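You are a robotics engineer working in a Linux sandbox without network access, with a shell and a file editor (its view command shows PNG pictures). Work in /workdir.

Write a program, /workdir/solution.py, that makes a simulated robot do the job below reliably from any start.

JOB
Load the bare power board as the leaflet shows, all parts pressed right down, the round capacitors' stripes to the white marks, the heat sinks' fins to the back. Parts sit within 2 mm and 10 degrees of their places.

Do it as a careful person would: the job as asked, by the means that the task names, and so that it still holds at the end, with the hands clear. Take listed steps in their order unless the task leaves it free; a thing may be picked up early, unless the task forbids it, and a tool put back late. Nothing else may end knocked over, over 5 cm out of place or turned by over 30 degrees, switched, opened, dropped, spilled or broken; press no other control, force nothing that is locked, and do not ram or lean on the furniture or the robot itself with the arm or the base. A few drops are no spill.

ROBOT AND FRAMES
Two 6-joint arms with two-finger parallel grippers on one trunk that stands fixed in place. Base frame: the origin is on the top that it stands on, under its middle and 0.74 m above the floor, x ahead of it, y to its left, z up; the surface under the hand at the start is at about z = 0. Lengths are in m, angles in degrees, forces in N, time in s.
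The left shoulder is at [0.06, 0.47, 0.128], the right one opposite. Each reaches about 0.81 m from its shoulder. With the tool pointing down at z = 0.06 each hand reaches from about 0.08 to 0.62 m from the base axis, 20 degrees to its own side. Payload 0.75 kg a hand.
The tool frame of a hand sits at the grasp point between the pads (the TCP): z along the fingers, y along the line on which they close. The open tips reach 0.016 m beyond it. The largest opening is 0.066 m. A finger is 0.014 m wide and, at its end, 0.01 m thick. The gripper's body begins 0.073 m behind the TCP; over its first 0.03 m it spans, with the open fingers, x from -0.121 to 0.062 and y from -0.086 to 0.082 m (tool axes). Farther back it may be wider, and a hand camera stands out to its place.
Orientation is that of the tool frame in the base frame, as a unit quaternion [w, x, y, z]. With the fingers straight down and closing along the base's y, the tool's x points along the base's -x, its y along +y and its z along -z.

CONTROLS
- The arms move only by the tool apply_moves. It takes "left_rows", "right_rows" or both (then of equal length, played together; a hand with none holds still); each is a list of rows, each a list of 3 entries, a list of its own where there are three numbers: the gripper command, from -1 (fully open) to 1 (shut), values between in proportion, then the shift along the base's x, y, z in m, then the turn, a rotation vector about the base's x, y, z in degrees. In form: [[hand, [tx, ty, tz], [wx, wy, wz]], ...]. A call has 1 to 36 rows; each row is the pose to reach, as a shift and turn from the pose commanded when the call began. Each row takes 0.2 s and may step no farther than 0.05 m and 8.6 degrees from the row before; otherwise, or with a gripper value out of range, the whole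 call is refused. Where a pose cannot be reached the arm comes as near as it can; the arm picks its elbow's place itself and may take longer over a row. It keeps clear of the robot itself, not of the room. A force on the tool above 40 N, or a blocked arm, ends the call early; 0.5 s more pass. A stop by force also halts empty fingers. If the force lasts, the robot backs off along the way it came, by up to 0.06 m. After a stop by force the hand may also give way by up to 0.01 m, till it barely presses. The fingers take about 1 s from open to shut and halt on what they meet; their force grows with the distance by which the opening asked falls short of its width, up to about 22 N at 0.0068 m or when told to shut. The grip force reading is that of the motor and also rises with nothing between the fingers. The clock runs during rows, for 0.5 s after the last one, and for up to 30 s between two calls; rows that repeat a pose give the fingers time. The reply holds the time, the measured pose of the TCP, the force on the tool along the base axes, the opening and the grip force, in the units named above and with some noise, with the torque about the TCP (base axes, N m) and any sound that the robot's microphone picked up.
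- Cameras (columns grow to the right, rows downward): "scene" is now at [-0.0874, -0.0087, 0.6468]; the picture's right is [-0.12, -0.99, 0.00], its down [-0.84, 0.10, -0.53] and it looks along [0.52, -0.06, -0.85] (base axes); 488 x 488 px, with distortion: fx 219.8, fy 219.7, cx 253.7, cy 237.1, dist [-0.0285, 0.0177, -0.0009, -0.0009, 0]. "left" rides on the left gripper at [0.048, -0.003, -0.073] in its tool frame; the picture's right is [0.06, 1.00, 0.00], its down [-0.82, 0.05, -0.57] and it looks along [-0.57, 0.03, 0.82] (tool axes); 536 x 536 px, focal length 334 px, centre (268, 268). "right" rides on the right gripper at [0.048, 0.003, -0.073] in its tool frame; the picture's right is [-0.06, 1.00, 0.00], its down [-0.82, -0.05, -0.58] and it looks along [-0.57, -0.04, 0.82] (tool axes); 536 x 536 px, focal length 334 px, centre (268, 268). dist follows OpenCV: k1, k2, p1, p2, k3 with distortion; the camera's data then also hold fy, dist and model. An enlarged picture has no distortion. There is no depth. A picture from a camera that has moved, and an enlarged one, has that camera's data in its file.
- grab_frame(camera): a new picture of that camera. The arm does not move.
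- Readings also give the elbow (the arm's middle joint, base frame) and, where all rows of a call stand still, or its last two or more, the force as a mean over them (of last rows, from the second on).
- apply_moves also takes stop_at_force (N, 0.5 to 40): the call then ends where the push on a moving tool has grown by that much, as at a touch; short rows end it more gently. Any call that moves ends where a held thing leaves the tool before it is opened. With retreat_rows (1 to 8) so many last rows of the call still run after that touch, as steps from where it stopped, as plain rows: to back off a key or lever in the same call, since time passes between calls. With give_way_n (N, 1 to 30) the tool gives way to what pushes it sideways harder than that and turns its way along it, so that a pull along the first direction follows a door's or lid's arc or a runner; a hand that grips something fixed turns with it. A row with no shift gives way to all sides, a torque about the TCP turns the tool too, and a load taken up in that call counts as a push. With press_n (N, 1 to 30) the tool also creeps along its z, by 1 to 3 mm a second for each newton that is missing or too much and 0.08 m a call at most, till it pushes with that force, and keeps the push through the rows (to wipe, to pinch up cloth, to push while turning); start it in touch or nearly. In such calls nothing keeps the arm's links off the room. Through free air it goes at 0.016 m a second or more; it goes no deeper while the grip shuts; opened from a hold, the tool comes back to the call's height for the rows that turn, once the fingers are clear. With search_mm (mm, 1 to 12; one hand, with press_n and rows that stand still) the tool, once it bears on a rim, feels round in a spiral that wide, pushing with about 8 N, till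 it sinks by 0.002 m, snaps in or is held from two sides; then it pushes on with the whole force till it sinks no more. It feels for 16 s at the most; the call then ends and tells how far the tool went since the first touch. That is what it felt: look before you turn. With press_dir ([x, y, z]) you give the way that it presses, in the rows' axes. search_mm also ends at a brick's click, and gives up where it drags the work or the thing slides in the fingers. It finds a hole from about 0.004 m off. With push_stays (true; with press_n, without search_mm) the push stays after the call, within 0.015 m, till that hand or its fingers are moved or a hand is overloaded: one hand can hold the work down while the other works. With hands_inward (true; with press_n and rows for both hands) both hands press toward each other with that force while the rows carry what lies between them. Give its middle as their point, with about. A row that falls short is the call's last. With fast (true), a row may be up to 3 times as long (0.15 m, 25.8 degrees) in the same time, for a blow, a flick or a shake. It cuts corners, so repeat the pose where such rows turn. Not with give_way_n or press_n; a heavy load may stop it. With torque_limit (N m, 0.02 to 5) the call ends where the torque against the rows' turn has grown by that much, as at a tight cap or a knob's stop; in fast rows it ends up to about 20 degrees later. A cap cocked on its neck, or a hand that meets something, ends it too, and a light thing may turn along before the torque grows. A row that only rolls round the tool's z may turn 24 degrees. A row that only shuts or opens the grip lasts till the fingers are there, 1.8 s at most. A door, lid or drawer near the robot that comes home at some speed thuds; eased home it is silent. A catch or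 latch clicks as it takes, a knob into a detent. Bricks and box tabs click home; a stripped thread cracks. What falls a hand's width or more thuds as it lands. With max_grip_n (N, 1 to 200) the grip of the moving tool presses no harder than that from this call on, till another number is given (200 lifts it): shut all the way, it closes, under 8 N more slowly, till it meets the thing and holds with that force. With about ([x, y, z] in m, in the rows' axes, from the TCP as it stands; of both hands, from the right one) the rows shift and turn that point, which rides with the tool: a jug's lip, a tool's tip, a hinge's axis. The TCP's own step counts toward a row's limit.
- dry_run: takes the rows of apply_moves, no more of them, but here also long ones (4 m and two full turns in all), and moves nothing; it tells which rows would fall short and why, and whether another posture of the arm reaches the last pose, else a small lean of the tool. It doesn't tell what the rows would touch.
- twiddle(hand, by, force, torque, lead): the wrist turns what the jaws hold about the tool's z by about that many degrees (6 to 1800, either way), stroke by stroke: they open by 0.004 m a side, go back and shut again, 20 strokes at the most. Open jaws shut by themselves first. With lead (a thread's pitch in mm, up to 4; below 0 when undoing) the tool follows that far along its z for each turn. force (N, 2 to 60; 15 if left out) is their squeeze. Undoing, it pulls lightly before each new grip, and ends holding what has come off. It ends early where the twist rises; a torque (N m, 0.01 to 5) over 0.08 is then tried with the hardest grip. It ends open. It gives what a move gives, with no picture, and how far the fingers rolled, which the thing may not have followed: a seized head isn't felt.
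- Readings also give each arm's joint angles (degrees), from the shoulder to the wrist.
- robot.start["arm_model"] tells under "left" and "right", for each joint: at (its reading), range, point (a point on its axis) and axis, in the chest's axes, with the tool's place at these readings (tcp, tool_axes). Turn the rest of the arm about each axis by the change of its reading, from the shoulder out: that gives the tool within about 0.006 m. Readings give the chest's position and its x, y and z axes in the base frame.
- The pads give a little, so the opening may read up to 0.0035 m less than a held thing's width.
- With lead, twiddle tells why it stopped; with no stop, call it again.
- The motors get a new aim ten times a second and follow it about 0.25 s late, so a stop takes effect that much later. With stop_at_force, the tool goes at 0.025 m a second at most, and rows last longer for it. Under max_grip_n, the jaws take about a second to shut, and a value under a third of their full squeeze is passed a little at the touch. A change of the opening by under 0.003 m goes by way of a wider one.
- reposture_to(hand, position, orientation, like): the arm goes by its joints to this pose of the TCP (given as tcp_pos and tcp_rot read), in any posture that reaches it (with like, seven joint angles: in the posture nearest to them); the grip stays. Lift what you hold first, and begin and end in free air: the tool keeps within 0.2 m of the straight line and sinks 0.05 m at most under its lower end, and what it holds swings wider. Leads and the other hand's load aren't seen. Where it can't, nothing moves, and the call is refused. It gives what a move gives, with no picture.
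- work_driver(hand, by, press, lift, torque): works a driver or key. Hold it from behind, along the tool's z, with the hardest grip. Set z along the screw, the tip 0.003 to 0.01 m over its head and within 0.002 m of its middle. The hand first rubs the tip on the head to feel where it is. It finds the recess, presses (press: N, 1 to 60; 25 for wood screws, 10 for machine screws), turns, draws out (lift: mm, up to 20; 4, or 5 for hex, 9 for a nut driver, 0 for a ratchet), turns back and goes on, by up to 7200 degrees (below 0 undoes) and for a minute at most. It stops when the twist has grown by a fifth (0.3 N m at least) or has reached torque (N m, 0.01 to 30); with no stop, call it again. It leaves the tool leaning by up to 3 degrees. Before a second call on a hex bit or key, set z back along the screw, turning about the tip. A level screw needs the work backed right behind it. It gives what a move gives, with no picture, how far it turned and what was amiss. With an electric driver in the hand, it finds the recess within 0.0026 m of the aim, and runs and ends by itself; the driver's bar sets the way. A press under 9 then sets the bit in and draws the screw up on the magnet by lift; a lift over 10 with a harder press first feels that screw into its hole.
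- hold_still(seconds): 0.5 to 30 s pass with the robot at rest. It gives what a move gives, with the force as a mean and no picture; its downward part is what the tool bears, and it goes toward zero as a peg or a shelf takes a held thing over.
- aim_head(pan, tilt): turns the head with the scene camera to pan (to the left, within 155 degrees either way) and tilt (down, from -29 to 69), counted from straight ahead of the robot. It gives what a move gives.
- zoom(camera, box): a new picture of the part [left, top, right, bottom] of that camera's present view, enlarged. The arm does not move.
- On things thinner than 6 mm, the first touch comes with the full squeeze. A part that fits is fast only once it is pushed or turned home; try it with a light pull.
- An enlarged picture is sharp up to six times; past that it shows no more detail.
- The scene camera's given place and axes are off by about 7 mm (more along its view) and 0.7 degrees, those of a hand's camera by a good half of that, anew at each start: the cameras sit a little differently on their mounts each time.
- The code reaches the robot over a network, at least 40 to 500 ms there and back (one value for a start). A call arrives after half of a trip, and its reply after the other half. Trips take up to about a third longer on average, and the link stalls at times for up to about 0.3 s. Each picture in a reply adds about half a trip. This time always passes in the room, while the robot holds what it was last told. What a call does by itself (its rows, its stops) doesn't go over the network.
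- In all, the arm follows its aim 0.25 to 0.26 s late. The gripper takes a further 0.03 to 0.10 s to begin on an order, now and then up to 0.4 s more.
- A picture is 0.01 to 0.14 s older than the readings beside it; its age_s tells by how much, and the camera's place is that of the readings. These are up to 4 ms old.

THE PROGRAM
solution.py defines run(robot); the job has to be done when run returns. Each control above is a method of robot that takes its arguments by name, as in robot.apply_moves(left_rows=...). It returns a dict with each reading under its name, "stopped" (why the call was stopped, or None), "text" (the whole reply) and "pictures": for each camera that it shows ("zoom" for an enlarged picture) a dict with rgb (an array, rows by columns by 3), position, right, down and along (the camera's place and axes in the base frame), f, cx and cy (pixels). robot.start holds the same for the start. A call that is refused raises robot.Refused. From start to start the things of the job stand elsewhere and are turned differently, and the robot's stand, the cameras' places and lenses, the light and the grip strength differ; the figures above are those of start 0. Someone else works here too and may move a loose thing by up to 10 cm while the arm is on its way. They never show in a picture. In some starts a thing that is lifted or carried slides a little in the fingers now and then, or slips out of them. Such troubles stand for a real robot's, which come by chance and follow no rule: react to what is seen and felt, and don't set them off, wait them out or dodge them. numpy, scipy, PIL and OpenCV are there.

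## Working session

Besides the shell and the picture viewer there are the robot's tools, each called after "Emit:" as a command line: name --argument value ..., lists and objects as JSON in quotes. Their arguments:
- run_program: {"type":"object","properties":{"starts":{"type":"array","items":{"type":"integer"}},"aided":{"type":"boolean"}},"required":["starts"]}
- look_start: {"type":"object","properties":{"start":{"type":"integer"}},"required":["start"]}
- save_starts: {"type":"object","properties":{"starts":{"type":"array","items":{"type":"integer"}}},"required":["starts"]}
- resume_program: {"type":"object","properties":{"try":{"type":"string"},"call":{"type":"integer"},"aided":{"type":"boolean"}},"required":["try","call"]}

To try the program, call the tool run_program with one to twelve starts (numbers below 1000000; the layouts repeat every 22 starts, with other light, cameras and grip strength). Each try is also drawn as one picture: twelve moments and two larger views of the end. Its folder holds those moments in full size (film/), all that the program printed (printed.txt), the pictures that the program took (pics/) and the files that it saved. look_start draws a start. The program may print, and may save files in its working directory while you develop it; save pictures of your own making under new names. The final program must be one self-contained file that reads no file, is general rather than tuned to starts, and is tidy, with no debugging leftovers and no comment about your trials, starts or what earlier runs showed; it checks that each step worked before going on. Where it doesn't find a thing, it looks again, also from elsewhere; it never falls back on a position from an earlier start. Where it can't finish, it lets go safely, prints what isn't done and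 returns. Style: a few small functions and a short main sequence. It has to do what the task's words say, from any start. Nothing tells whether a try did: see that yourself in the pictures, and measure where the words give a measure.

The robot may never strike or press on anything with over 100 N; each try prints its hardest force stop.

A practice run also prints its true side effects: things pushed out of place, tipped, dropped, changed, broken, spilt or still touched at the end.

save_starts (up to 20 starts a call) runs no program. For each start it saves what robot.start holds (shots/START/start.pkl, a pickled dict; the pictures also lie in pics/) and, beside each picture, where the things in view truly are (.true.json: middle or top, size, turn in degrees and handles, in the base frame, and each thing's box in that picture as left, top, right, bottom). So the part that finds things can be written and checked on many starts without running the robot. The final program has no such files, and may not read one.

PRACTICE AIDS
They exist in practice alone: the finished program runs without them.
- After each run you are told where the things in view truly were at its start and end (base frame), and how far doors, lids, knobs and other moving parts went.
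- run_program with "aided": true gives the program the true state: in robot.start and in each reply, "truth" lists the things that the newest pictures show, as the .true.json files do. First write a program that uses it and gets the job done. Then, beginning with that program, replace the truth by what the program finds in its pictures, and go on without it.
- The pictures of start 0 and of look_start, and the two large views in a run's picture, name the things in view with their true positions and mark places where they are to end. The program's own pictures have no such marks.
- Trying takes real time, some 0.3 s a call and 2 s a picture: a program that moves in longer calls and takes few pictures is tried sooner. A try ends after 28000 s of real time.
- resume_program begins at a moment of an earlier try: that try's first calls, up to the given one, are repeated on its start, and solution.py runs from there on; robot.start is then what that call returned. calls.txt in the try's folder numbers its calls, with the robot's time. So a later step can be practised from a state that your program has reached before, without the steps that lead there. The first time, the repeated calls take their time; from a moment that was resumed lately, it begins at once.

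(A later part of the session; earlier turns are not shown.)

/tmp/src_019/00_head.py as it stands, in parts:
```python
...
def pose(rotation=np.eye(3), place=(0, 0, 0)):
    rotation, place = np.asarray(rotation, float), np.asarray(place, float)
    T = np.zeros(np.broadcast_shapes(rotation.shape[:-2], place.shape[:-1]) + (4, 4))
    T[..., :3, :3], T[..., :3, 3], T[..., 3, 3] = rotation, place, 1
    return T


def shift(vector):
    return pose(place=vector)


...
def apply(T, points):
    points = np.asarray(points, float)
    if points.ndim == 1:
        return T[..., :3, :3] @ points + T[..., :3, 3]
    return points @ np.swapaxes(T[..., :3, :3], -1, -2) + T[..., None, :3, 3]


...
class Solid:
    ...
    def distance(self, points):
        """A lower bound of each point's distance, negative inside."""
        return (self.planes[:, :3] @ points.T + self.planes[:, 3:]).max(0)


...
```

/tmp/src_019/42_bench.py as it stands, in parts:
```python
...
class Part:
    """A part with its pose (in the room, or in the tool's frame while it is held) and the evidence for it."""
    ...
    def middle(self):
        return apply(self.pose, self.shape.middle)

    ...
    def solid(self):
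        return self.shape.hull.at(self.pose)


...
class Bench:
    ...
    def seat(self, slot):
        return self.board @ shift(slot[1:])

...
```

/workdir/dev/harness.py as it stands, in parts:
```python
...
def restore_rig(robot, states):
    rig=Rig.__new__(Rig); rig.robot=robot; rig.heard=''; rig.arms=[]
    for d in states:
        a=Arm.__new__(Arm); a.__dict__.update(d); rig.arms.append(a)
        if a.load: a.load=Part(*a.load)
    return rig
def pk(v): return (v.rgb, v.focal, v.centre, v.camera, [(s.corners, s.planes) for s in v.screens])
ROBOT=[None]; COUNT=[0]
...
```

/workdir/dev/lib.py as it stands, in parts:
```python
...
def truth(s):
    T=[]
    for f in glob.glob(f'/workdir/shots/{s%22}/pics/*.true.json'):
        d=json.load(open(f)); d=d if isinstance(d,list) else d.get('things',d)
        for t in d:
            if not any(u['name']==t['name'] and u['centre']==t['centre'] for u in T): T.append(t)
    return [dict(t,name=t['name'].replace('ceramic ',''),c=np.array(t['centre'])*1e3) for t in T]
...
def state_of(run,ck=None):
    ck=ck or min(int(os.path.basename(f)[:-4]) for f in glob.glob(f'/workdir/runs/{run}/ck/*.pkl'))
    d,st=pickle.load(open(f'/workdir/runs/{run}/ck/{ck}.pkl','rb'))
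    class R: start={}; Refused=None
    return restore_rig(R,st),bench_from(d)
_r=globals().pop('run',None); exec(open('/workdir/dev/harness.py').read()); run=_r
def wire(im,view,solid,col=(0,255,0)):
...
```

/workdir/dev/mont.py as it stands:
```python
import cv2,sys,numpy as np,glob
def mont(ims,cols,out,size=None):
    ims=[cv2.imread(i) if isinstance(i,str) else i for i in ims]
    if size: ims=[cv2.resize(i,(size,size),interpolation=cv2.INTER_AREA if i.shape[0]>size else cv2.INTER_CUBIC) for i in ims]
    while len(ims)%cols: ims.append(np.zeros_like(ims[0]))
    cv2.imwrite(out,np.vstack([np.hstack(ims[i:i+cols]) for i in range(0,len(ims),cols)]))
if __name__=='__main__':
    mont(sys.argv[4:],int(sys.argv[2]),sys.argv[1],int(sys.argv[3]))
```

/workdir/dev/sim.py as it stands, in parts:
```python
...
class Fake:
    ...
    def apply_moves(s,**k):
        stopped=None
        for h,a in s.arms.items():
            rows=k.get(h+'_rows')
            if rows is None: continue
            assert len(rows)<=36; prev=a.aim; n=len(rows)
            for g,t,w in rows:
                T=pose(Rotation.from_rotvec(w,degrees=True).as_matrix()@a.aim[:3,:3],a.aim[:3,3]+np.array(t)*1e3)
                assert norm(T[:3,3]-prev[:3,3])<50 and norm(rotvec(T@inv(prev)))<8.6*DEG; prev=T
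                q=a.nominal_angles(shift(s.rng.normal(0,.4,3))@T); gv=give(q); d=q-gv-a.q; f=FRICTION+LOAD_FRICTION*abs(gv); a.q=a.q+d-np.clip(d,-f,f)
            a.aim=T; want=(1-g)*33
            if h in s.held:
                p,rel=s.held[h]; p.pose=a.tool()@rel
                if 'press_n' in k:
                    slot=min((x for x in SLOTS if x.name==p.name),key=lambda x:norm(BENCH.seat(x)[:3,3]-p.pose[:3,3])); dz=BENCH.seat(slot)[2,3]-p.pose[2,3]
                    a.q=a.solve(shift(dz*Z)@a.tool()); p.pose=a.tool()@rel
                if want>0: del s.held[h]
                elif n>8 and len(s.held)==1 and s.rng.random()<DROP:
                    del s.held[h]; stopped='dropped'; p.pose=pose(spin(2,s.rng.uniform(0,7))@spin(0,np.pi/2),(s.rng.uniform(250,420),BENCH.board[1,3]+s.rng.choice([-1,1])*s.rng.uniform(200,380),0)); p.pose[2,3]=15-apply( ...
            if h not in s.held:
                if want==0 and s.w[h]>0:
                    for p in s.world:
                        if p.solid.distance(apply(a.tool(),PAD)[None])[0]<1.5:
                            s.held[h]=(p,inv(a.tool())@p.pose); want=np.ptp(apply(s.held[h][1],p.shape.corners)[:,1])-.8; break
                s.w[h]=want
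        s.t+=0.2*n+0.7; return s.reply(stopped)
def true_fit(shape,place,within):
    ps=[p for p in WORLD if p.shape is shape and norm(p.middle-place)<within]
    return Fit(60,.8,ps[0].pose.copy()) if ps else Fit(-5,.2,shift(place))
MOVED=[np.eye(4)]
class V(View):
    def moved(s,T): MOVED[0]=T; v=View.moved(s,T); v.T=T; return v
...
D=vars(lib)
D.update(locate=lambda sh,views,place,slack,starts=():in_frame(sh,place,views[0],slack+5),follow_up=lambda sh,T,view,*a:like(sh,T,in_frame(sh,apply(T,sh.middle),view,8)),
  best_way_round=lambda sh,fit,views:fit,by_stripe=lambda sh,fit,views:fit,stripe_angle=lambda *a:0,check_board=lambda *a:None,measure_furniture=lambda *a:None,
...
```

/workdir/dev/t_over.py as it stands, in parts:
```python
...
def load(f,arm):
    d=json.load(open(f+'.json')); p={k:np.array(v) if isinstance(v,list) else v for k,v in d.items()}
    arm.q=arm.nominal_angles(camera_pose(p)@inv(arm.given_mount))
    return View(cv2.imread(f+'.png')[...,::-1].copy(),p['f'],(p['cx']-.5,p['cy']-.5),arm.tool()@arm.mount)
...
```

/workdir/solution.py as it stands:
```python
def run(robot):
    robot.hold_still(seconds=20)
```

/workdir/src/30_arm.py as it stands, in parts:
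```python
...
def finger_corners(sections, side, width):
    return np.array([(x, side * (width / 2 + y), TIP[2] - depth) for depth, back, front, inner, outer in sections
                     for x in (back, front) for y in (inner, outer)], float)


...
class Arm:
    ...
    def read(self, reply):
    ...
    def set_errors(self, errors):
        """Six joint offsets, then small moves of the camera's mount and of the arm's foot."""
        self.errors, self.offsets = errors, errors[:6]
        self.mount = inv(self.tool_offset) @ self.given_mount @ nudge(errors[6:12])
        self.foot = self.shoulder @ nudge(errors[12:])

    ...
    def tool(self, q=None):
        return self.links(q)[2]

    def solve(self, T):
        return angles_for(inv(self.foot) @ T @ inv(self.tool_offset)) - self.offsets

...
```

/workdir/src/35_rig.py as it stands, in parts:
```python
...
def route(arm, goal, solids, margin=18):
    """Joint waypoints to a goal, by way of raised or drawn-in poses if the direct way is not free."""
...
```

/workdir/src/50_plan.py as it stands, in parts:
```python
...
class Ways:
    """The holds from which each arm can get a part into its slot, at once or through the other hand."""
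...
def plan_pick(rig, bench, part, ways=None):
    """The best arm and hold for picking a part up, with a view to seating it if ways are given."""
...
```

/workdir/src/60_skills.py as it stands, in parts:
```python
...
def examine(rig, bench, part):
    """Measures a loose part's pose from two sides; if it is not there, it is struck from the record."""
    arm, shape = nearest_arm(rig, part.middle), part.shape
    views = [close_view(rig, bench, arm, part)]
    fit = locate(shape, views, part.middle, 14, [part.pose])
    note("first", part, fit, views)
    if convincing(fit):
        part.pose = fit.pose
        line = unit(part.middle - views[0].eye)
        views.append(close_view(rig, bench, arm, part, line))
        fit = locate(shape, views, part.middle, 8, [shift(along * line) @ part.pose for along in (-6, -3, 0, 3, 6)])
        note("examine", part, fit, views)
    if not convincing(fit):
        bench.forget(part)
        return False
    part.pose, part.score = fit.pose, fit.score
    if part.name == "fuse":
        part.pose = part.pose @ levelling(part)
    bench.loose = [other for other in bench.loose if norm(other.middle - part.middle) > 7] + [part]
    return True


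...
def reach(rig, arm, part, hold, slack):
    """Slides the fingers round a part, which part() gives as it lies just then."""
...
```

```bash
cd /workdir; python3 - <<'E'
def sub(f,a,b,cnt=1):
    s=open(f).read(); assert a in s,(f,a); open(f,'w').write(s.replace(a,b) if cnt==0 else s.replace(a,b,cnt))
f='dev/sim.py'
sub(f,"if 'press_n' in k:\n","if True:\n")
sub(f,"                    a.q=a.solve(shift(dz*Z)@a.tool()); p.pose=a.tool()@rel\n","                    if norm((BENCH.seat(slot)-p.pose)[:2,3])<6 and (dz>0 or 'press_n' in k): a.q=a.solve(shift(dz*Z)@a.tool()); p.pose=a.tool()@rel\n")
sub(f,"if p.solid.distance(apply(a.tool(),PAD)[None])[0]<1.5:","if p.solid.distance(apply(a.tool(),[(x,0,z) for x in (-5,0,5) for z in (8,14)])).min()<0:")
sub(f,"                s.w[h]=want\n","""                s.w[h]=want
                if want==0:
                    tip=apply(a.tool(),finger_corners([(0,-7,7,-10,10)],1,0))
                    for p in s.world:
                        dz=apply(p.pose,p.shape.corners)[:,2].max()-tip[:,2].min()
                        if norm(p.middle[:2]-tip.mean(0)[:2])<14 and dz>0: a.q=a.solve(shift(dz*Z)@a.tool()); tip[:,2]+=dz
""")
sub(f,"follow_up=lambda sh,T,view,*a:","follow_up=lambda sh,T,view,*a:")
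f='src/60_skills.py'
sub(f,"""    part.pose = fit.pose
    reach(rig, arm, lambda: part, hold, slack)
""","""    part.pose = fit.pose
    reach(rig, arm, lambda: Part(part.name, shift(-0.8 * (part.name == "fuse") * Z) @ part.pose), hold, slack)
""")
E
cd dev; (timeout 560 python3 sim.py 3 0 pick room > /tmp/s3.txt 2>&1 &) ; cat > t3.py <<'E'
from lib import *
def fit_near(run,name,near):
    for f in sorted(glob.glob(f'/workdir/runs/{run}/dbg/*_examine.pkl')):
        n,T0,T1,t=pickle.load(open(f,'rb'))
        if n==name and norm(apply(T1,SHAPES[name].middle)[:2]-near)<15: return Part(name,T1)
for run,ck,name,near,slot in (('019_start1',211,'output header',(239,-450),2),('019_start13',253,'output header',(184,-408),2),('019_start12',286,'standby transformer',(115,-25),13),('019_start7',242,'reservoir capacitor',(160,355),18),('019_start5',323,'mains header',(384,461),3),('019_start1',None,'fuse',(484,37),0),('019_start6',272,'heat sink',(189,-590),15)):
    rig,bench=state_of(run,ck); part=fit_near(run,name,near)
    if part is None: print(run,'no fit'); continue
    bench.loose=[p for p in bench.loose if norm(p.middle-part.middle)>10]+[part]
    print(run,name,'at',part.middle,'up',part.pose[2,:3],'mat',bench.mat[:2,3],'near',[(p.name,round(norm(p.middle-part.middle))) for p in bench.loose if 0<norm(p.middle-part.middle)<70])
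    for ways in (Ways(rig,bench,SLOTS[slot]),None):
        cost,arm,hold=plan_pick(rig,bench,part,ways)
        if arm: T=part.pose@hold.poses[0]; q=arm.solve(T@shift(-STANDOFF*Z)); print('   %.1f'%cost,arm.name,'z',T[:3,2],'q',arm.solve(T)/DEG,'route',route(arm,q,bench.no_go) is not None)
        else: print('   none')
E
python3 - <<'E'
s=open('/workdir/dev/harness.py').read()
s=s.replace("        if a.load: a.load=Part(*a.load)\n","        if a.load: a.load=Part(*a.load)\n        if 'tool_offset' not in d: a.tool_offset=shift(a.given_mount[:3,3]-CAMERA_PLACES[a.name]); a.set_errors(a.errors); a.load=a.load and Part(a.load.name,inv(a.tool_offset)@a.load.pose)\n")
open('/workdir/dev/harness.py','w').write(s)
E
python3 t3.py
```

```text
019_start1 output header at [ 239.43 -450.18    6.02] up [-0.01  1.   -0.  ] mat [344.87  16.13] near []
   none
   none
019_start13 output header at [ 184.19 -408.39    6.51] up [ 0.   -1.    0.01] mat [303.47  66.97] near []
   none
   none
019_start12 standby transformer at [114.91 -22.77  10.16] up [ 0.01  1.   -0.1 ] mat [298.32 165.66] near []
   7.3 right z [-0.08 -0.05 -1.  ] q [  80.57   28.34   89.4     7.2    65.59 -137.96] route True
   1.9 right z [-0.08 -0.05 -1.  ] q [80.14 28.72 88.83  7.17 65.82 41.65] route True
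019_start7 reservoir capacitor at [159.86 355.4   12.44] up [ 0.04 -1.    0.  ] mat [352.48 115.67] near [('ring choke', 12)]
   15.6 left z [-0.36  0.42 -0.84] q [-53.31   2.57 138.37  -1.03  71.61 -69.88] route True
   7.1 left z [-0.11  0.49 -0.87] q [-65.38  -0.81 141.28   7.62  68.3  -83.08] route True
019_start5 mains header at [384.01 461.38  12.55] up [-0. -1.  0.] mat [350.4   18.12] near []
   16.8 left z [-0.24  0.1  -0.97] q [ -5.41  16.88 110.13   4.53  67.33  14.11] route True
   3.5 left z [-0. -0. -1.] q [ -1.8    6.89 123.41  -0.65  49.73  20.33] route True
019_start1 fuse at [484.08  37.09  12.44] up [-0.06 -0.96 -0.27] mat [344.87  16.13] near []
   none
   8.8 left z [ 0.31  0.1  -0.95] q [-52.25  55.8   40.97  19.3   74.04 -75.25] route True
019_start6 heat sink at [ 188.62 -590.14   15.47] up [ 0.01 -1.    0.01] mat [ 348.33 -187.71] near []
   15.9 right z [ 0.01  0.01 -1.  ] q [-47.21 -17.71 150.96   0.71  45.01  59.43] route False
   4.8 right z [ 0.01  0.01 -1.  ] q [-46.12 -18.15 151.32   0.72  45.08  60.52] route False
```

```bash
cd /workdir/dev; cat /tmp/s3.txt | cut -c1-150 | tail -30; cat > t1.py <<'E'
from lib import *
rows=[]
for n in range(20):
    T=truth(n)
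    for t in T:
        if 'board' in t['name']: continue
        d=min(norm(t['c'][:2]-np.array(s[:2])) for s in SHOULDERS.values()); rows.append((d,n,t['name'],t['c'],t.get('tilt'),t.get('yaw')))
rows.sort(key=lambda r:r[0]); print(len(rows))
for r in rows[:22]: print('%.0f'%r[0],*r[1:])
print('far'); 
for r in rows[-8:]: print('%.0f'%r[0],*r[1:])
print('post'); 
for r in sorted(rows,key=lambda r:norm(r[3][:2]))[:5]: print('%.0f'%r[0],*r[1:])
E
python3 t1.py; grep -l "dry_run" *.py ../runs/*/solution.py 2>/dev/null | head
```

```text
3 6 pick fuse 5.80 right (0.0 1.0 0.0) (0.0 -0.0 -1.0) (0.0 -1.0 0.0) (-0.0 3.5 0.0)
25 42 pick fuse cover 10.50 left (0.0 0.0 -1.0) (0.0 1.0 0.0) (0.0 0.0 1.0) (16.0 -0.0 4.5)
54 93 pick output header 11.68 left (0.0 0.0 -1.0) (1.0 -0.0 0.0) (0.0 0.0 1.0) (-0.0 0.0 2.0)
82 144 pick mains header 11.12 left (0.0 0.0 -1.0) (0.0 1.0 0.0) (0.0 0.0 1.0) (0.0 -0.0 -1.5)
111 199 room bridge rectifier (505.1 51.9 10.0)(48.4 94.8 94.8)
there is no room to grasp the bridge rectifier; trying again
113 205 room bridge rectifier (505.1 51.9 10.0)(48.4 94.8 94.8)
there is no room to grasp the bridge rectifier; trying again
115 215 room bridge rectifier (505.1 51.9 10.0)(48.4 94.8 94.8)
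there is no room to grasp the bridge rectifier; trying again
117 221 room bridge rectifier (505.1 51.9 10.0)(48.4 94.8 94.8)
there is no room to grasp the bridge rectifier; trying again
119 228 room bridge rectifier (505.1 51.9 10.0)(48.4 94.8 94.8)
there is no room to grasp the bridge rectifier; trying again
121 235 room bridge rectifier (505.1 51.9 10.0)(48.4 94.8 94.8)
there is no room to grasp the bridge rectifier; trying again
123 242 room bridge rectifier (505.1 51.9 10.0)(48.4 94.8 94.8)
there is no room to grasp the bridge rectifier; trying again
125 249 room bridge rectifier (505.1 51.9 10.0)(48.4 94.8 94.8)
there is no room to grasp the bridge rectifier; trying again
127 255 room bridge rectifier (505.1 51.9 10.0)(48.4 94.8 94.8)
there is no room to grasp the bridge rectifier; trying again
129 262 room bridge rectifier (505.1 51.9 10.0)(48.4 94.8 94.8)
there is no room to grasp the bridge rectifier; trying again
not loaded: bridge rectifier, relay, mains capacitor, mains capacitor, ring choke, line choke, output capacitor, output capacitor, output capacitor, s
sim time 268 calls 130 cpu 24
300
131 0 heat sink [ 182. -422.   12.] 122 -72.0
135 13 output header [ 179. -407.    5.] 90 -159.0
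137 3 heat sink [ 197. -471.   22.] 8 -101.0
139 16 reservoir capacitor [196. 439.  19.] 91 -90.0
140 17 heat sink [ 197. -442.   14.] 112 162.0
140 10 main transformer [191. 421.  23.] 23 36.0
140 15 main transformer [142. 356.  17.] 0 103.0
140 5 reservoir capacitor [196. 435.  19.] 90 -90.0
142 17 output header [ 172. -382.    5.] 90 30.0
144 13 line choke [152. 359.  16.] 92 -35.0
147 18 reservoir capacitor [155. 358.  20.] 180 -61.0
149 6 mains capacitor [ 208. -451.   13.] 90 32.0
149 1 heat sink [ 168. -367.   12.] 82 -60.0
150 18 mains header [186. 389.  12.] 90 -13.0
151 17 mains header [172. 369.   5.] 90 -101.0
153 7 reservoir capacitor [162. 356.  12.] 90 102.0
155 14 reservoir capacitor [176. 367.  17.] 104 87.0
157 11 bridge rectifier [217. 474.  13.] 107 -92.0
162 7 line choke [218. 504.  20.] 54 89.0
167 0 relay [ 168. -342.   11.] 0 64.0
173 0 ring choke [ 130. -312.   12.] 86 -128.0
173 5 line choke [171. 337.  13.] 90 -173.0
far
581 18 mains capacitor [475. -64.  13.] 90 25.0
583 12 relay [452. -39.  18.] 0 138.0
590 14 mains capacitor [506. -84.  13.] 90 13.0
590 7 mains capacitor [486. -62.  13.] 90 106.0
601 19 fuse [484. -44.  10.] 0 164.0
603 15 relay [481. -38.  18.] 0 169.0
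610 17 line choke [484.  31.  16.] 92 -119.0
616 10 line choke [478.  18.  16.] 92 -124.0
post
448 12 standby transformer [115. -25.  10.] 95 126.0
462 6 reservoir capacitor [153.  17.  12.] 90 0.0
452 1 relay [153. -28.  11.] 0 -135.0
382 4 relay [126. -94.  11.] 0 -179.0
349 13 mains capacitor [ 108. -124.    6.] 90 112.0
exp5.py
exp6.py
../runs/015_start0/solution.py
../runs/016_start0/solution.py
```

```bash
cd /workdir; ls; wc -l src/*; ls dev; ls tries 2>/dev/null | tail -5
```

```text
dev
pics
runs
shots
solution.py
src
start0
   156 src/00_head.py
   202 src/10_shapes.py
   378 src/20_vision.py
    75 src/25_board.py
   184 src/30_arm.py
   259 src/35_rig.py
    77 src/40_calibrate.py
    75 src/42_bench.py
   157 src/45_survey.py
   230 src/50_plan.py
   156 src/60_skills.py
   160 src/70_seat.py
   122 src/90_main.py
  2231 total
__pycache__
build.py
cal0.py
cal1.py
dbg
ex.py
exp1.py
exp10.py
exp2.py
exp3.py
exp4.py
exp5.py
exp6.py
exp7.py
exp8.py
exp9.py
fake.py
harness.py
kin0.py
lay.py
lib.py
mont.py
old
seats.py
sim.py
src_before_019
st2.py
stiff.py
t1.py
t2.py
t3.py
t_board.py
t_clip.py
t_cls.py
t_cls2.py
t_cov.py
t_cov2.py
t_creep.py
t_creep2.py
t_dims.py
t_fit.py
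t_fix.py
t_follow.py
t_joint.py
t_joint2.py
t_lea.py
t_over.py
t_plan.py
t_prof.py
t_raw.py
t_self.py
t_short.py
t_spots.py
t_stripe.py
t_sur.py
t_x.py
```

```bash
cd /workdir; cat src/00_head.py src/10_shapes.py
```

```text
"""Loads the bare power board as its leaflet shows.

The hand cameras are first calibrated on the board's print. Every part is then found by fitting
its shape to pictures, picked up, passed between the hands until it is held the right way up,
guided into its holes by sight, pressed home and checked. Lengths are in mm, angles in radians,
poses are 4x4 matrices. A part's frame has its origin in the middle of its seat, z up.
"""
from collections import namedtuple
from contextlib import suppress
from functools import cached_property, lru_cache
from itertools import permutations, product

import cv2
import numpy as np
from scipy.optimize import least_squares
from scipy.spatial import ConvexHull, HalfspaceIntersection
from scipy.spatial.distance import cdist
from scipy.spatial.transform import Rotation

cv2.setNumThreads(1)
X, Y, Z = np.eye(3)
DEG = np.pi / 180
norm = np.linalg.norm


class Trouble(Exception):
    """A step did not work."""


class DeadEnd(Trouble):
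    """There is no way on from here."""


class Lost(Trouble):
    """A part is not where it was thought to be."""

    def __init__(self, part, how):
        super().__init__(f"the {part.name} {how}")
        self.part = part


# ---------------------------------------------------------------- geometry

def pose(rotation=np.eye(3), place=(0, 0, 0)):
    rotation, place = np.asarray(rotation, float), np.asarray(place, float)
    T = np.zeros(np.broadcast_shapes(rotation.shape[:-2], place.shape[:-1]) + (4, 4))
    T[..., :3, :3], T[..., :3, 3], T[..., 3, 3] = rotation, place, 1
    return T


def shift(vector):
    return pose(place=vector)


def spin(axis, angle):
    """Rotation matrices about a coordinate axis (0, 1, 2)."""
    angle = np.asarray(angle, float)
    R = np.zeros(angle.shape + (3, 3))
    i, j = (axis + 1) % 3, (axis + 2) % 3
    R[..., axis, axis] = 1
    R[..., i, i] = R[..., j, j] = np.cos(angle)
    R[..., j, i] = np.sin(angle)
    R[..., i, j] = -np.sin(angle)
    return R


def turn(rotvec, about=(0, 0, 0)):
    R = cv2.Rodrigues(np.array(rotvec, float))[0]
    return pose(R, about - R @ about)


def nudge(x):
    return shift(x[3:]) @ turn(x[:3])


def rotvec(T):
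    return Rotation.from_matrix(T[..., :3, :3]).as_rotvec()


def inv(T):
    R = np.swapaxes(T[..., :3, :3], -1, -2)
    return pose(R, -(R @ T[..., :3, 3:])[..., 0])


def apply(T, points):
    points = np.asarray(points, float)
    if points.ndim == 1:
        return T[..., :3, :3] @ points + T[..., :3, 3]
    return points @ np.swapaxes(T[..., :3, :3], -1, -2) + T[..., None, :3, 3]


def unit(v):
    return v / (norm(v, axis=-1, keepdims=True) + 1e-12)


def cross(a, b):
    return a[..., [1, 2, 0]] * b[..., [2, 0, 1]] - a[..., [2, 0, 1]] * b[..., [1, 2, 0]]


def facing(z):
    """A rotation whose z axis is the given direction."""
    x = unit(cross(X if abs(z[0]) < 0.8 else Y, z))
    return np.stack([x, cross(z, x), z], 1)


def directions(n):
    """Evenly spread unit vectors."""
    z = 1 - (2 * np.arange(n) + 1) / n
    angle = np.arange(n) * np.pi * (3 - 5 ** 0.5)
    return np.c_[np.sqrt(1 - z * z) * np.cos(angle), np.sqrt(1 - z * z) * np.sin(angle), z]


class Solid:
    """The convex hull of some points."""

    def __init__(self, corners, planes=None):
        if planes is None:
            hull = ConvexHull(corners)
            corners, planes = hull.points[hull.vertices], np.unique(hull.equations.round(5), axis=0)
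        self.corners, self.planes = corners, planes

    def at(self, T):
        return Solid(apply(T, self.corners), self.planes @ inv(T))

    def distance(self, points):
        """A lower bound of each point's distance, negative inside."""
        return (self.planes[:, :3] @ points.T + self.planes[:, 3:]).max(0)


def box(x, y, z):
    return Solid(np.array(list(product(x, y, z)), float))


def clearance(points, solids, enough=20.0):
    """The distance of each point from the nearest solid, as far as it is less than enough."""
    flat = np.ascontiguousarray(points.reshape(-1, 3).T, np.float32)
    result = np.full(flat.shape[1], enough, np.float32)
    least, most = flat.min(1, initial=1e9), flat.max(1, initial=-1e9)
    for solid in solids:
        low, high = solid.corners.min(0) - enough, solid.corners.max(0) + enough
        if (low < most).all() and (high > least).all():
            near = np.flatnonzero(((flat > np.float32(low)[:, None]) & (flat < np.float32(high)[:, None])).all(0))
            result[near] = np.minimum(result[near], solid.distance(flat[:, near].T))
    return result.reshape(points.shape[:-1])


def blocked(points, eye, solids, slack=0.0):
    """Which points are hidden from the eye by the solids."""
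    planes = np.concatenate([s.planes for s in solids]).astype(np.float32)
    first = np.cumsum([0] + [len(s.planes) for s in solids[:-1]])
    here = planes[:, :3] @ points.T.astype(np.float32) + (planes[:, 3:] + slack)
    rate = (planes[:, :3] @ eye + planes[:, 3] + slack).astype(np.float32)[:, None] - here
    t = -here / np.where(rate == 0, 1e-9, rate)
    enter = np.maximum.reduceat(np.where(rate < 0, t, 0), first).clip(0)
    leave = np.minimum.reduceat(np.where(rate >= 0, t, 1), first).clip(None, 1)
    return (enter < leave).any(0)
# ---------------------------------------------------------------- the parts' shapes

Piece = namedtuple("Piece", "corners colour mark", defaults=[False])
PIN = 5.0


def block(x, y, z, colour, bevel=0.0, mark=False):
    """A box with bevelled edges; each extent is a (low, high) pair or a width about zero."""
    low, high = np.array([e if np.ndim(e) else (-e / 2, e / 2) for e in (x, y, z)], float).T
    signs = np.array(list(product((-1, 1), repeat=3)))
    corners = [(low + high) / 2 + signs * ((high - low) / 2 - bevel * (1 - axis)) for axis in (X, Y, Z)]
    return Piece(np.concatenate(corners), colour, mark)


def lathe(profile, colour, axis=2, at=(0, 0, 0), arc=np.pi, sides=32, mark=False):
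    """A round body from (radius, height) pairs; with an arc, only the sector about +x."""
    angles = np.linspace(-arc, arc, max(3, round(sides * arc / np.pi)) + 1)
    points = np.array([(r * np.cos(a), r * np.sin(a), h) for r, h in profile for a in angles])
    return Piece(np.roll(points, axis + 1, axis=1) + at, colour, mark)


def cut(piece, axis, level):
    """The piece flattened where it comes closer to zero than the level."""
    corners = piece.corners.copy()
    corners[:, axis] = np.sign(level) * np.maximum(np.sign(level) * corners[:, axis], abs(level))
    return piece._replace(corners=corners)


def pins(x, y=0.0, radius=0.6):
    profile = [(0.15, -PIN), (radius, 1.5 - PIN), (radius, 0)]
    spots = product((-x, x), {-y, y})
    return [lathe(profile, "pin", at=(a, b, 0), sides=8) for a, b in spots]


def header(length, colour):
    return [block(length, 10, (0, 3.5), colour, 0.6),
            block(length, 10, (3.5, 13), colour, 0.3),
            block(length - 2.8, 7.2, (12, 13.05), "hollow", mark=True)]


def can(radius, height, colour, stripe):
    r, h = radius, height
    return [lathe([(r - 0.6, 0), (r, 0.6), (r, 2), (r - 0.5, 2.6)], colour),
            lathe([(r - 0.5, 2.6), (r, 3.6), (r, h - 1), (r - 1, h)], colour),
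            lathe([(r * 0.6, 4), (r + 0.1, 4), (r + 0.1, h - 1), (r - 0.95, h + 0.1), (r * 0.6, h + 0.1)],
                  "white", arc=stripe * DEG, mark=True),
            lathe([(r * 0.62, h - 1), (r * 0.62, h + 0.15)], "metal", mark=True)]


def transformer(base, core, tape, coil, colour):
    winding = block(*coil, colour, 2.0)
    (length, thickness, height), foot = core, base[2][1]
    return [block(*base, "black", 0.7), block(length - 0.2, thickness, (foot, height - 0.1), "black", 1.0),
            block(length, tape, (foot + 1, height), colour, 0.3, mark=True),
            cut(winding, 1, thickness / 2), cut(winding, 1, -thickness / 2)]


def line_choke():
    profile = [(1.2, 5), (4.1, 7.8), (4.1, 19), (2.6, 21.5)]
    coils = [cut(lathe(profile, "copper", at=(x, side * 4.4, 0), sides=16), 1, side * 3.7)
             for x in (-5.1, 5.1) for side in (-1, 1)]
    return [block(26, 18, (0, 4), "black", 0.7), block(26, 7.4, (4, 25), "black", 1.0), *coils]


def ring_choke():
    middle = (0, 0, 15)
    return [block(22.4, 14, (0, 3), "black", 0.7),
            lathe([(9, -5.5), (11, -3.8), (12, -1.3), (12, 1.3), (11, 3.8), (9, 5.5)], "copper", 1, middle),
            lathe([(4.5, -5.6), (4.5, 5.6)], "hollow", 1, middle, sides=8)]


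def heat_sink():
    fins = [block((x - 0.65, x + 0.65), (1.5, 10.5), (0, 30), "metal") for x in np.linspace(-22.35, 22.35, 8)]
    return [block(46, 3, (0, 30), "metal"), *fins, block(10, (-6, -1.5), (0.3, 16), "black", 0.5),
            lathe([(2.3, -6.6), (2.3, -6)], "metal", 1, (0, 0, 12), sides=16, mark=True)]


def fuse():
    caps = [lathe([(3.15, side * 9.5), (3.15, side * 15)], "metal", 0, sides=16) for side in (-1, 1)]
    return [lathe([(3, -9.5), (3, 9.5)], "ceramic", 0, sides=16), *caps]


def cover():
    return [block(39, 15, (0, 13), "green", 0.6), block(34.4, 10, (-0.05, 1), "hollow", mark=True)]


def wrap(points):
    """A solid of at most 26 faces around the points."""
    normals = unit(np.array([n for n in product((-1, 0, 1), repeat=3) if any(n)], float))
    planes = np.c_[normals, -(points @ normals.T).max(0)]
    return Solid(HalfspaceIntersection(planes, points.mean(0)).intersections, planes)


class Shape:
    """Convex pieces, with samples of their edges and faces for fitting to pictures."""

    def __init__(self, pieces):
        self.pieces = pieces
        self.solids = [Solid(p.corners) for p in pieces]
        self.corners = np.concatenate([p.corners for p in pieces])
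        body = np.concatenate([p.corners for p in pieces if p.colour != "pin" and not p.mark])
        self.middle = (body.min(0) + body.max(0)) / 2
        self.half = np.ptp(body, axis=0) / 2
        self.radius = norm(self.corners - self.middle, axis=1).max()
        self.colours = sorted({p.colour for p in pieces})
        self.hull = wrap(self.corners)

    def edges_of(self, k):
        """Rows of point, tangent, both faces' normals, weight as an outline, weight as a crease."""
        piece, rows = self.pieces[k], []
        hull = ConvexHull(piece.corners)
        for face, others in enumerate(hull.neighbors):
            for corner, other in enumerate(others):
                n1, n2 = hull.equations[[face, other], :3]
                if other > face and n1 @ n2 < 0.9995:
                    a, b = piece.corners[np.delete(hull.simplices[face], corner)]
                    count = int(norm(b - a) / 0.9) + 1
                    step = norm(b - a) / count * (1.5 if piece.colour == "pin" else 1)
                    crease = 0 if n1 @ n2 > 0.8 or piece.colour == "pin" else 0.2 if n1 @ n2 > 0.5 else 0.45
                    crease = 1 if piece.mark and n1 @ n2 < 0.3 else crease
                    rows += [[*(a + (b - a) * (i + 0.5) / count), *unit(b - a), *n1, *n2, step, step * crease]
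                             for i in range(count)]
        rows = np.array(rows)
        for j, other in enumerate(self.pieces):
            if j != k:
                depth = -self.solids[j].distance(rows[:, :3])
                rows[depth > 0.04, 12:] = 0
                rows[depth > -0.2, 12:] *= 0.3 if other.colour == piece.colour else 1
        return rows[rows[:, 12] > 0]

    def faces_of(self, k):
        """Rows of point, normal times area, colour number."""
        piece, rng = self.pieces[k], np.random.default_rng(0)
        hull = ConvexHull(piece.corners)
        corners = piece.corners[hull.simplices]
        area = norm(cross(corners[:, 1] - corners[:, 0], corners[:, 2] - corners[:, 0]), axis=1) / 2
        count = int(area.sum() / 4) + 1
        face = np.searchsorted(np.cumsum(area), (np.arange(count) + 0.5) / count * area.sum())
        points = np.einsum("ni,nij->nj", rng.dirichlet([1, 1, 1], count), corners[face])
        rows = np.c_[points, hull.equations[face, :3] * area.sum() / count,
                     np.full(count, self.colours.index(piece.colour))]
        buried = [solid.distance(points) < 0.01 for j, solid in enumerate(self.solids) if j != k]
        return rows[~np.any(buried, axis=0)]

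    @cached_property
    def edges(self):
        return np.concatenate([self.edges_of(k) for k in range(len(self.pieces))])

    @cached_property
    def faces(self):
        return np.concatenate([self.faces_of(k) for k in range(len(self.pieces))])

    def edges_from(self, eye):
        """Points, tangents and weights of the edges that show from an eye in the shape's frame."""
        rows = self.edges
        sight = eye - rows[:, :3]
        front1, front2 = (rows[:, 6:9] * sight).sum(1) > 0, (rows[:, 9:12] * sight).sum(1) > 0
        weight = np.where(front1 != front2, rows[:, 12], rows[:, 13] * front1)
        rows, weight = rows[weight > 0], weight[weight > 0]
        shown = ~blocked(rows[:, :3], eye, self.solids, 0.12)
        rows, weight = rows[shown], weight[shown]
        weight = weight * norm(cross(rows[:, 3:6], unit(eye - rows[:, :3])), axis=1)
        flat = (unit(rows[:, :3] - eye) @ facing(unit(self.middle - eye)))[:, :2] * norm(self.middle - eye)
        cells = np.unique(np.floor(flat / 1.3) @ (1, 1000), return_inverse=True)[1]
        return rows[:, :3], rows[:, 3:6], weight / np.maximum(1, np.bincount(cells, weight)[cells] / 1.7)

    @staticmethod
    def signal(view, lines, normals):
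        return view.contrast(lines, normals[:, None])

    def faces_from(self, eye):
        """Points, apparent areas and colour numbers of the faces that show from an eye."""
        area = (self.faces[:, 3:6] * unit(eye - self.faces[:, :3])).sum(1)
        rows, area = self.faces[area > 0], area[area > 0]
        shown = ~blocked(rows[:, :3], eye, self.solids, 0.03)
        return rows[shown, :3], area[shown], rows[shown, 6].astype(int)


SHAPES = {name: Shape(pieces) for name, pieces in {
    "fuse": fuse(),
    "fuse cover": cover(),
    "output header": header(28, "white") + pins(10),
    "mains header": header(16, "orange") + pins(4),
    "bridge rectifier": [block(22, 6, (0, 19), "black", 0.9)] + pins(7.55),
    "relay": [block(20, 16, (0, 17), "teal", 0.9)] + pins(6.25),
    "mains capacitor": [block(26, 11, (0, 19), "yellow", 1.0)] + pins(11.25),
    "ring choke": ring_choke() + pins(6.25),
    "line choke": line_choke() + pins(7.5),
    "output capacitor": can(8, 25, "blue", 33) + pins(3.75, radius=0.5),
    "standby transformer": transformer((21.6, 20, (0, 3.2)), (24, 8.8, 20), 5.2, (16, 17.6, (4, 16.6)), "red")
    + pins(7.5, 7),
    "main transformer": transformer((36, 34, (0, 3.5)), (40, 15, 30), 9.2, (27, 30, (4, 25.5)), "yellow")
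    + pins(12.5, 13),
    "heat sink": heat_sink() + pins(19, radius=0.9),
    "reservoir capacitor": can(12.5, 35, "brown", 27) + pins(5),
}.items()}
CANS = ("output capacitor", "reservoir capacitor")


def round_axis(shape):
    """The axis about which a part's body is round, if there is one."""
    return {SHAPES["fuse"]: 0, **{SHAPES[name]: 2 for name in CANS}}.get(shape)
```

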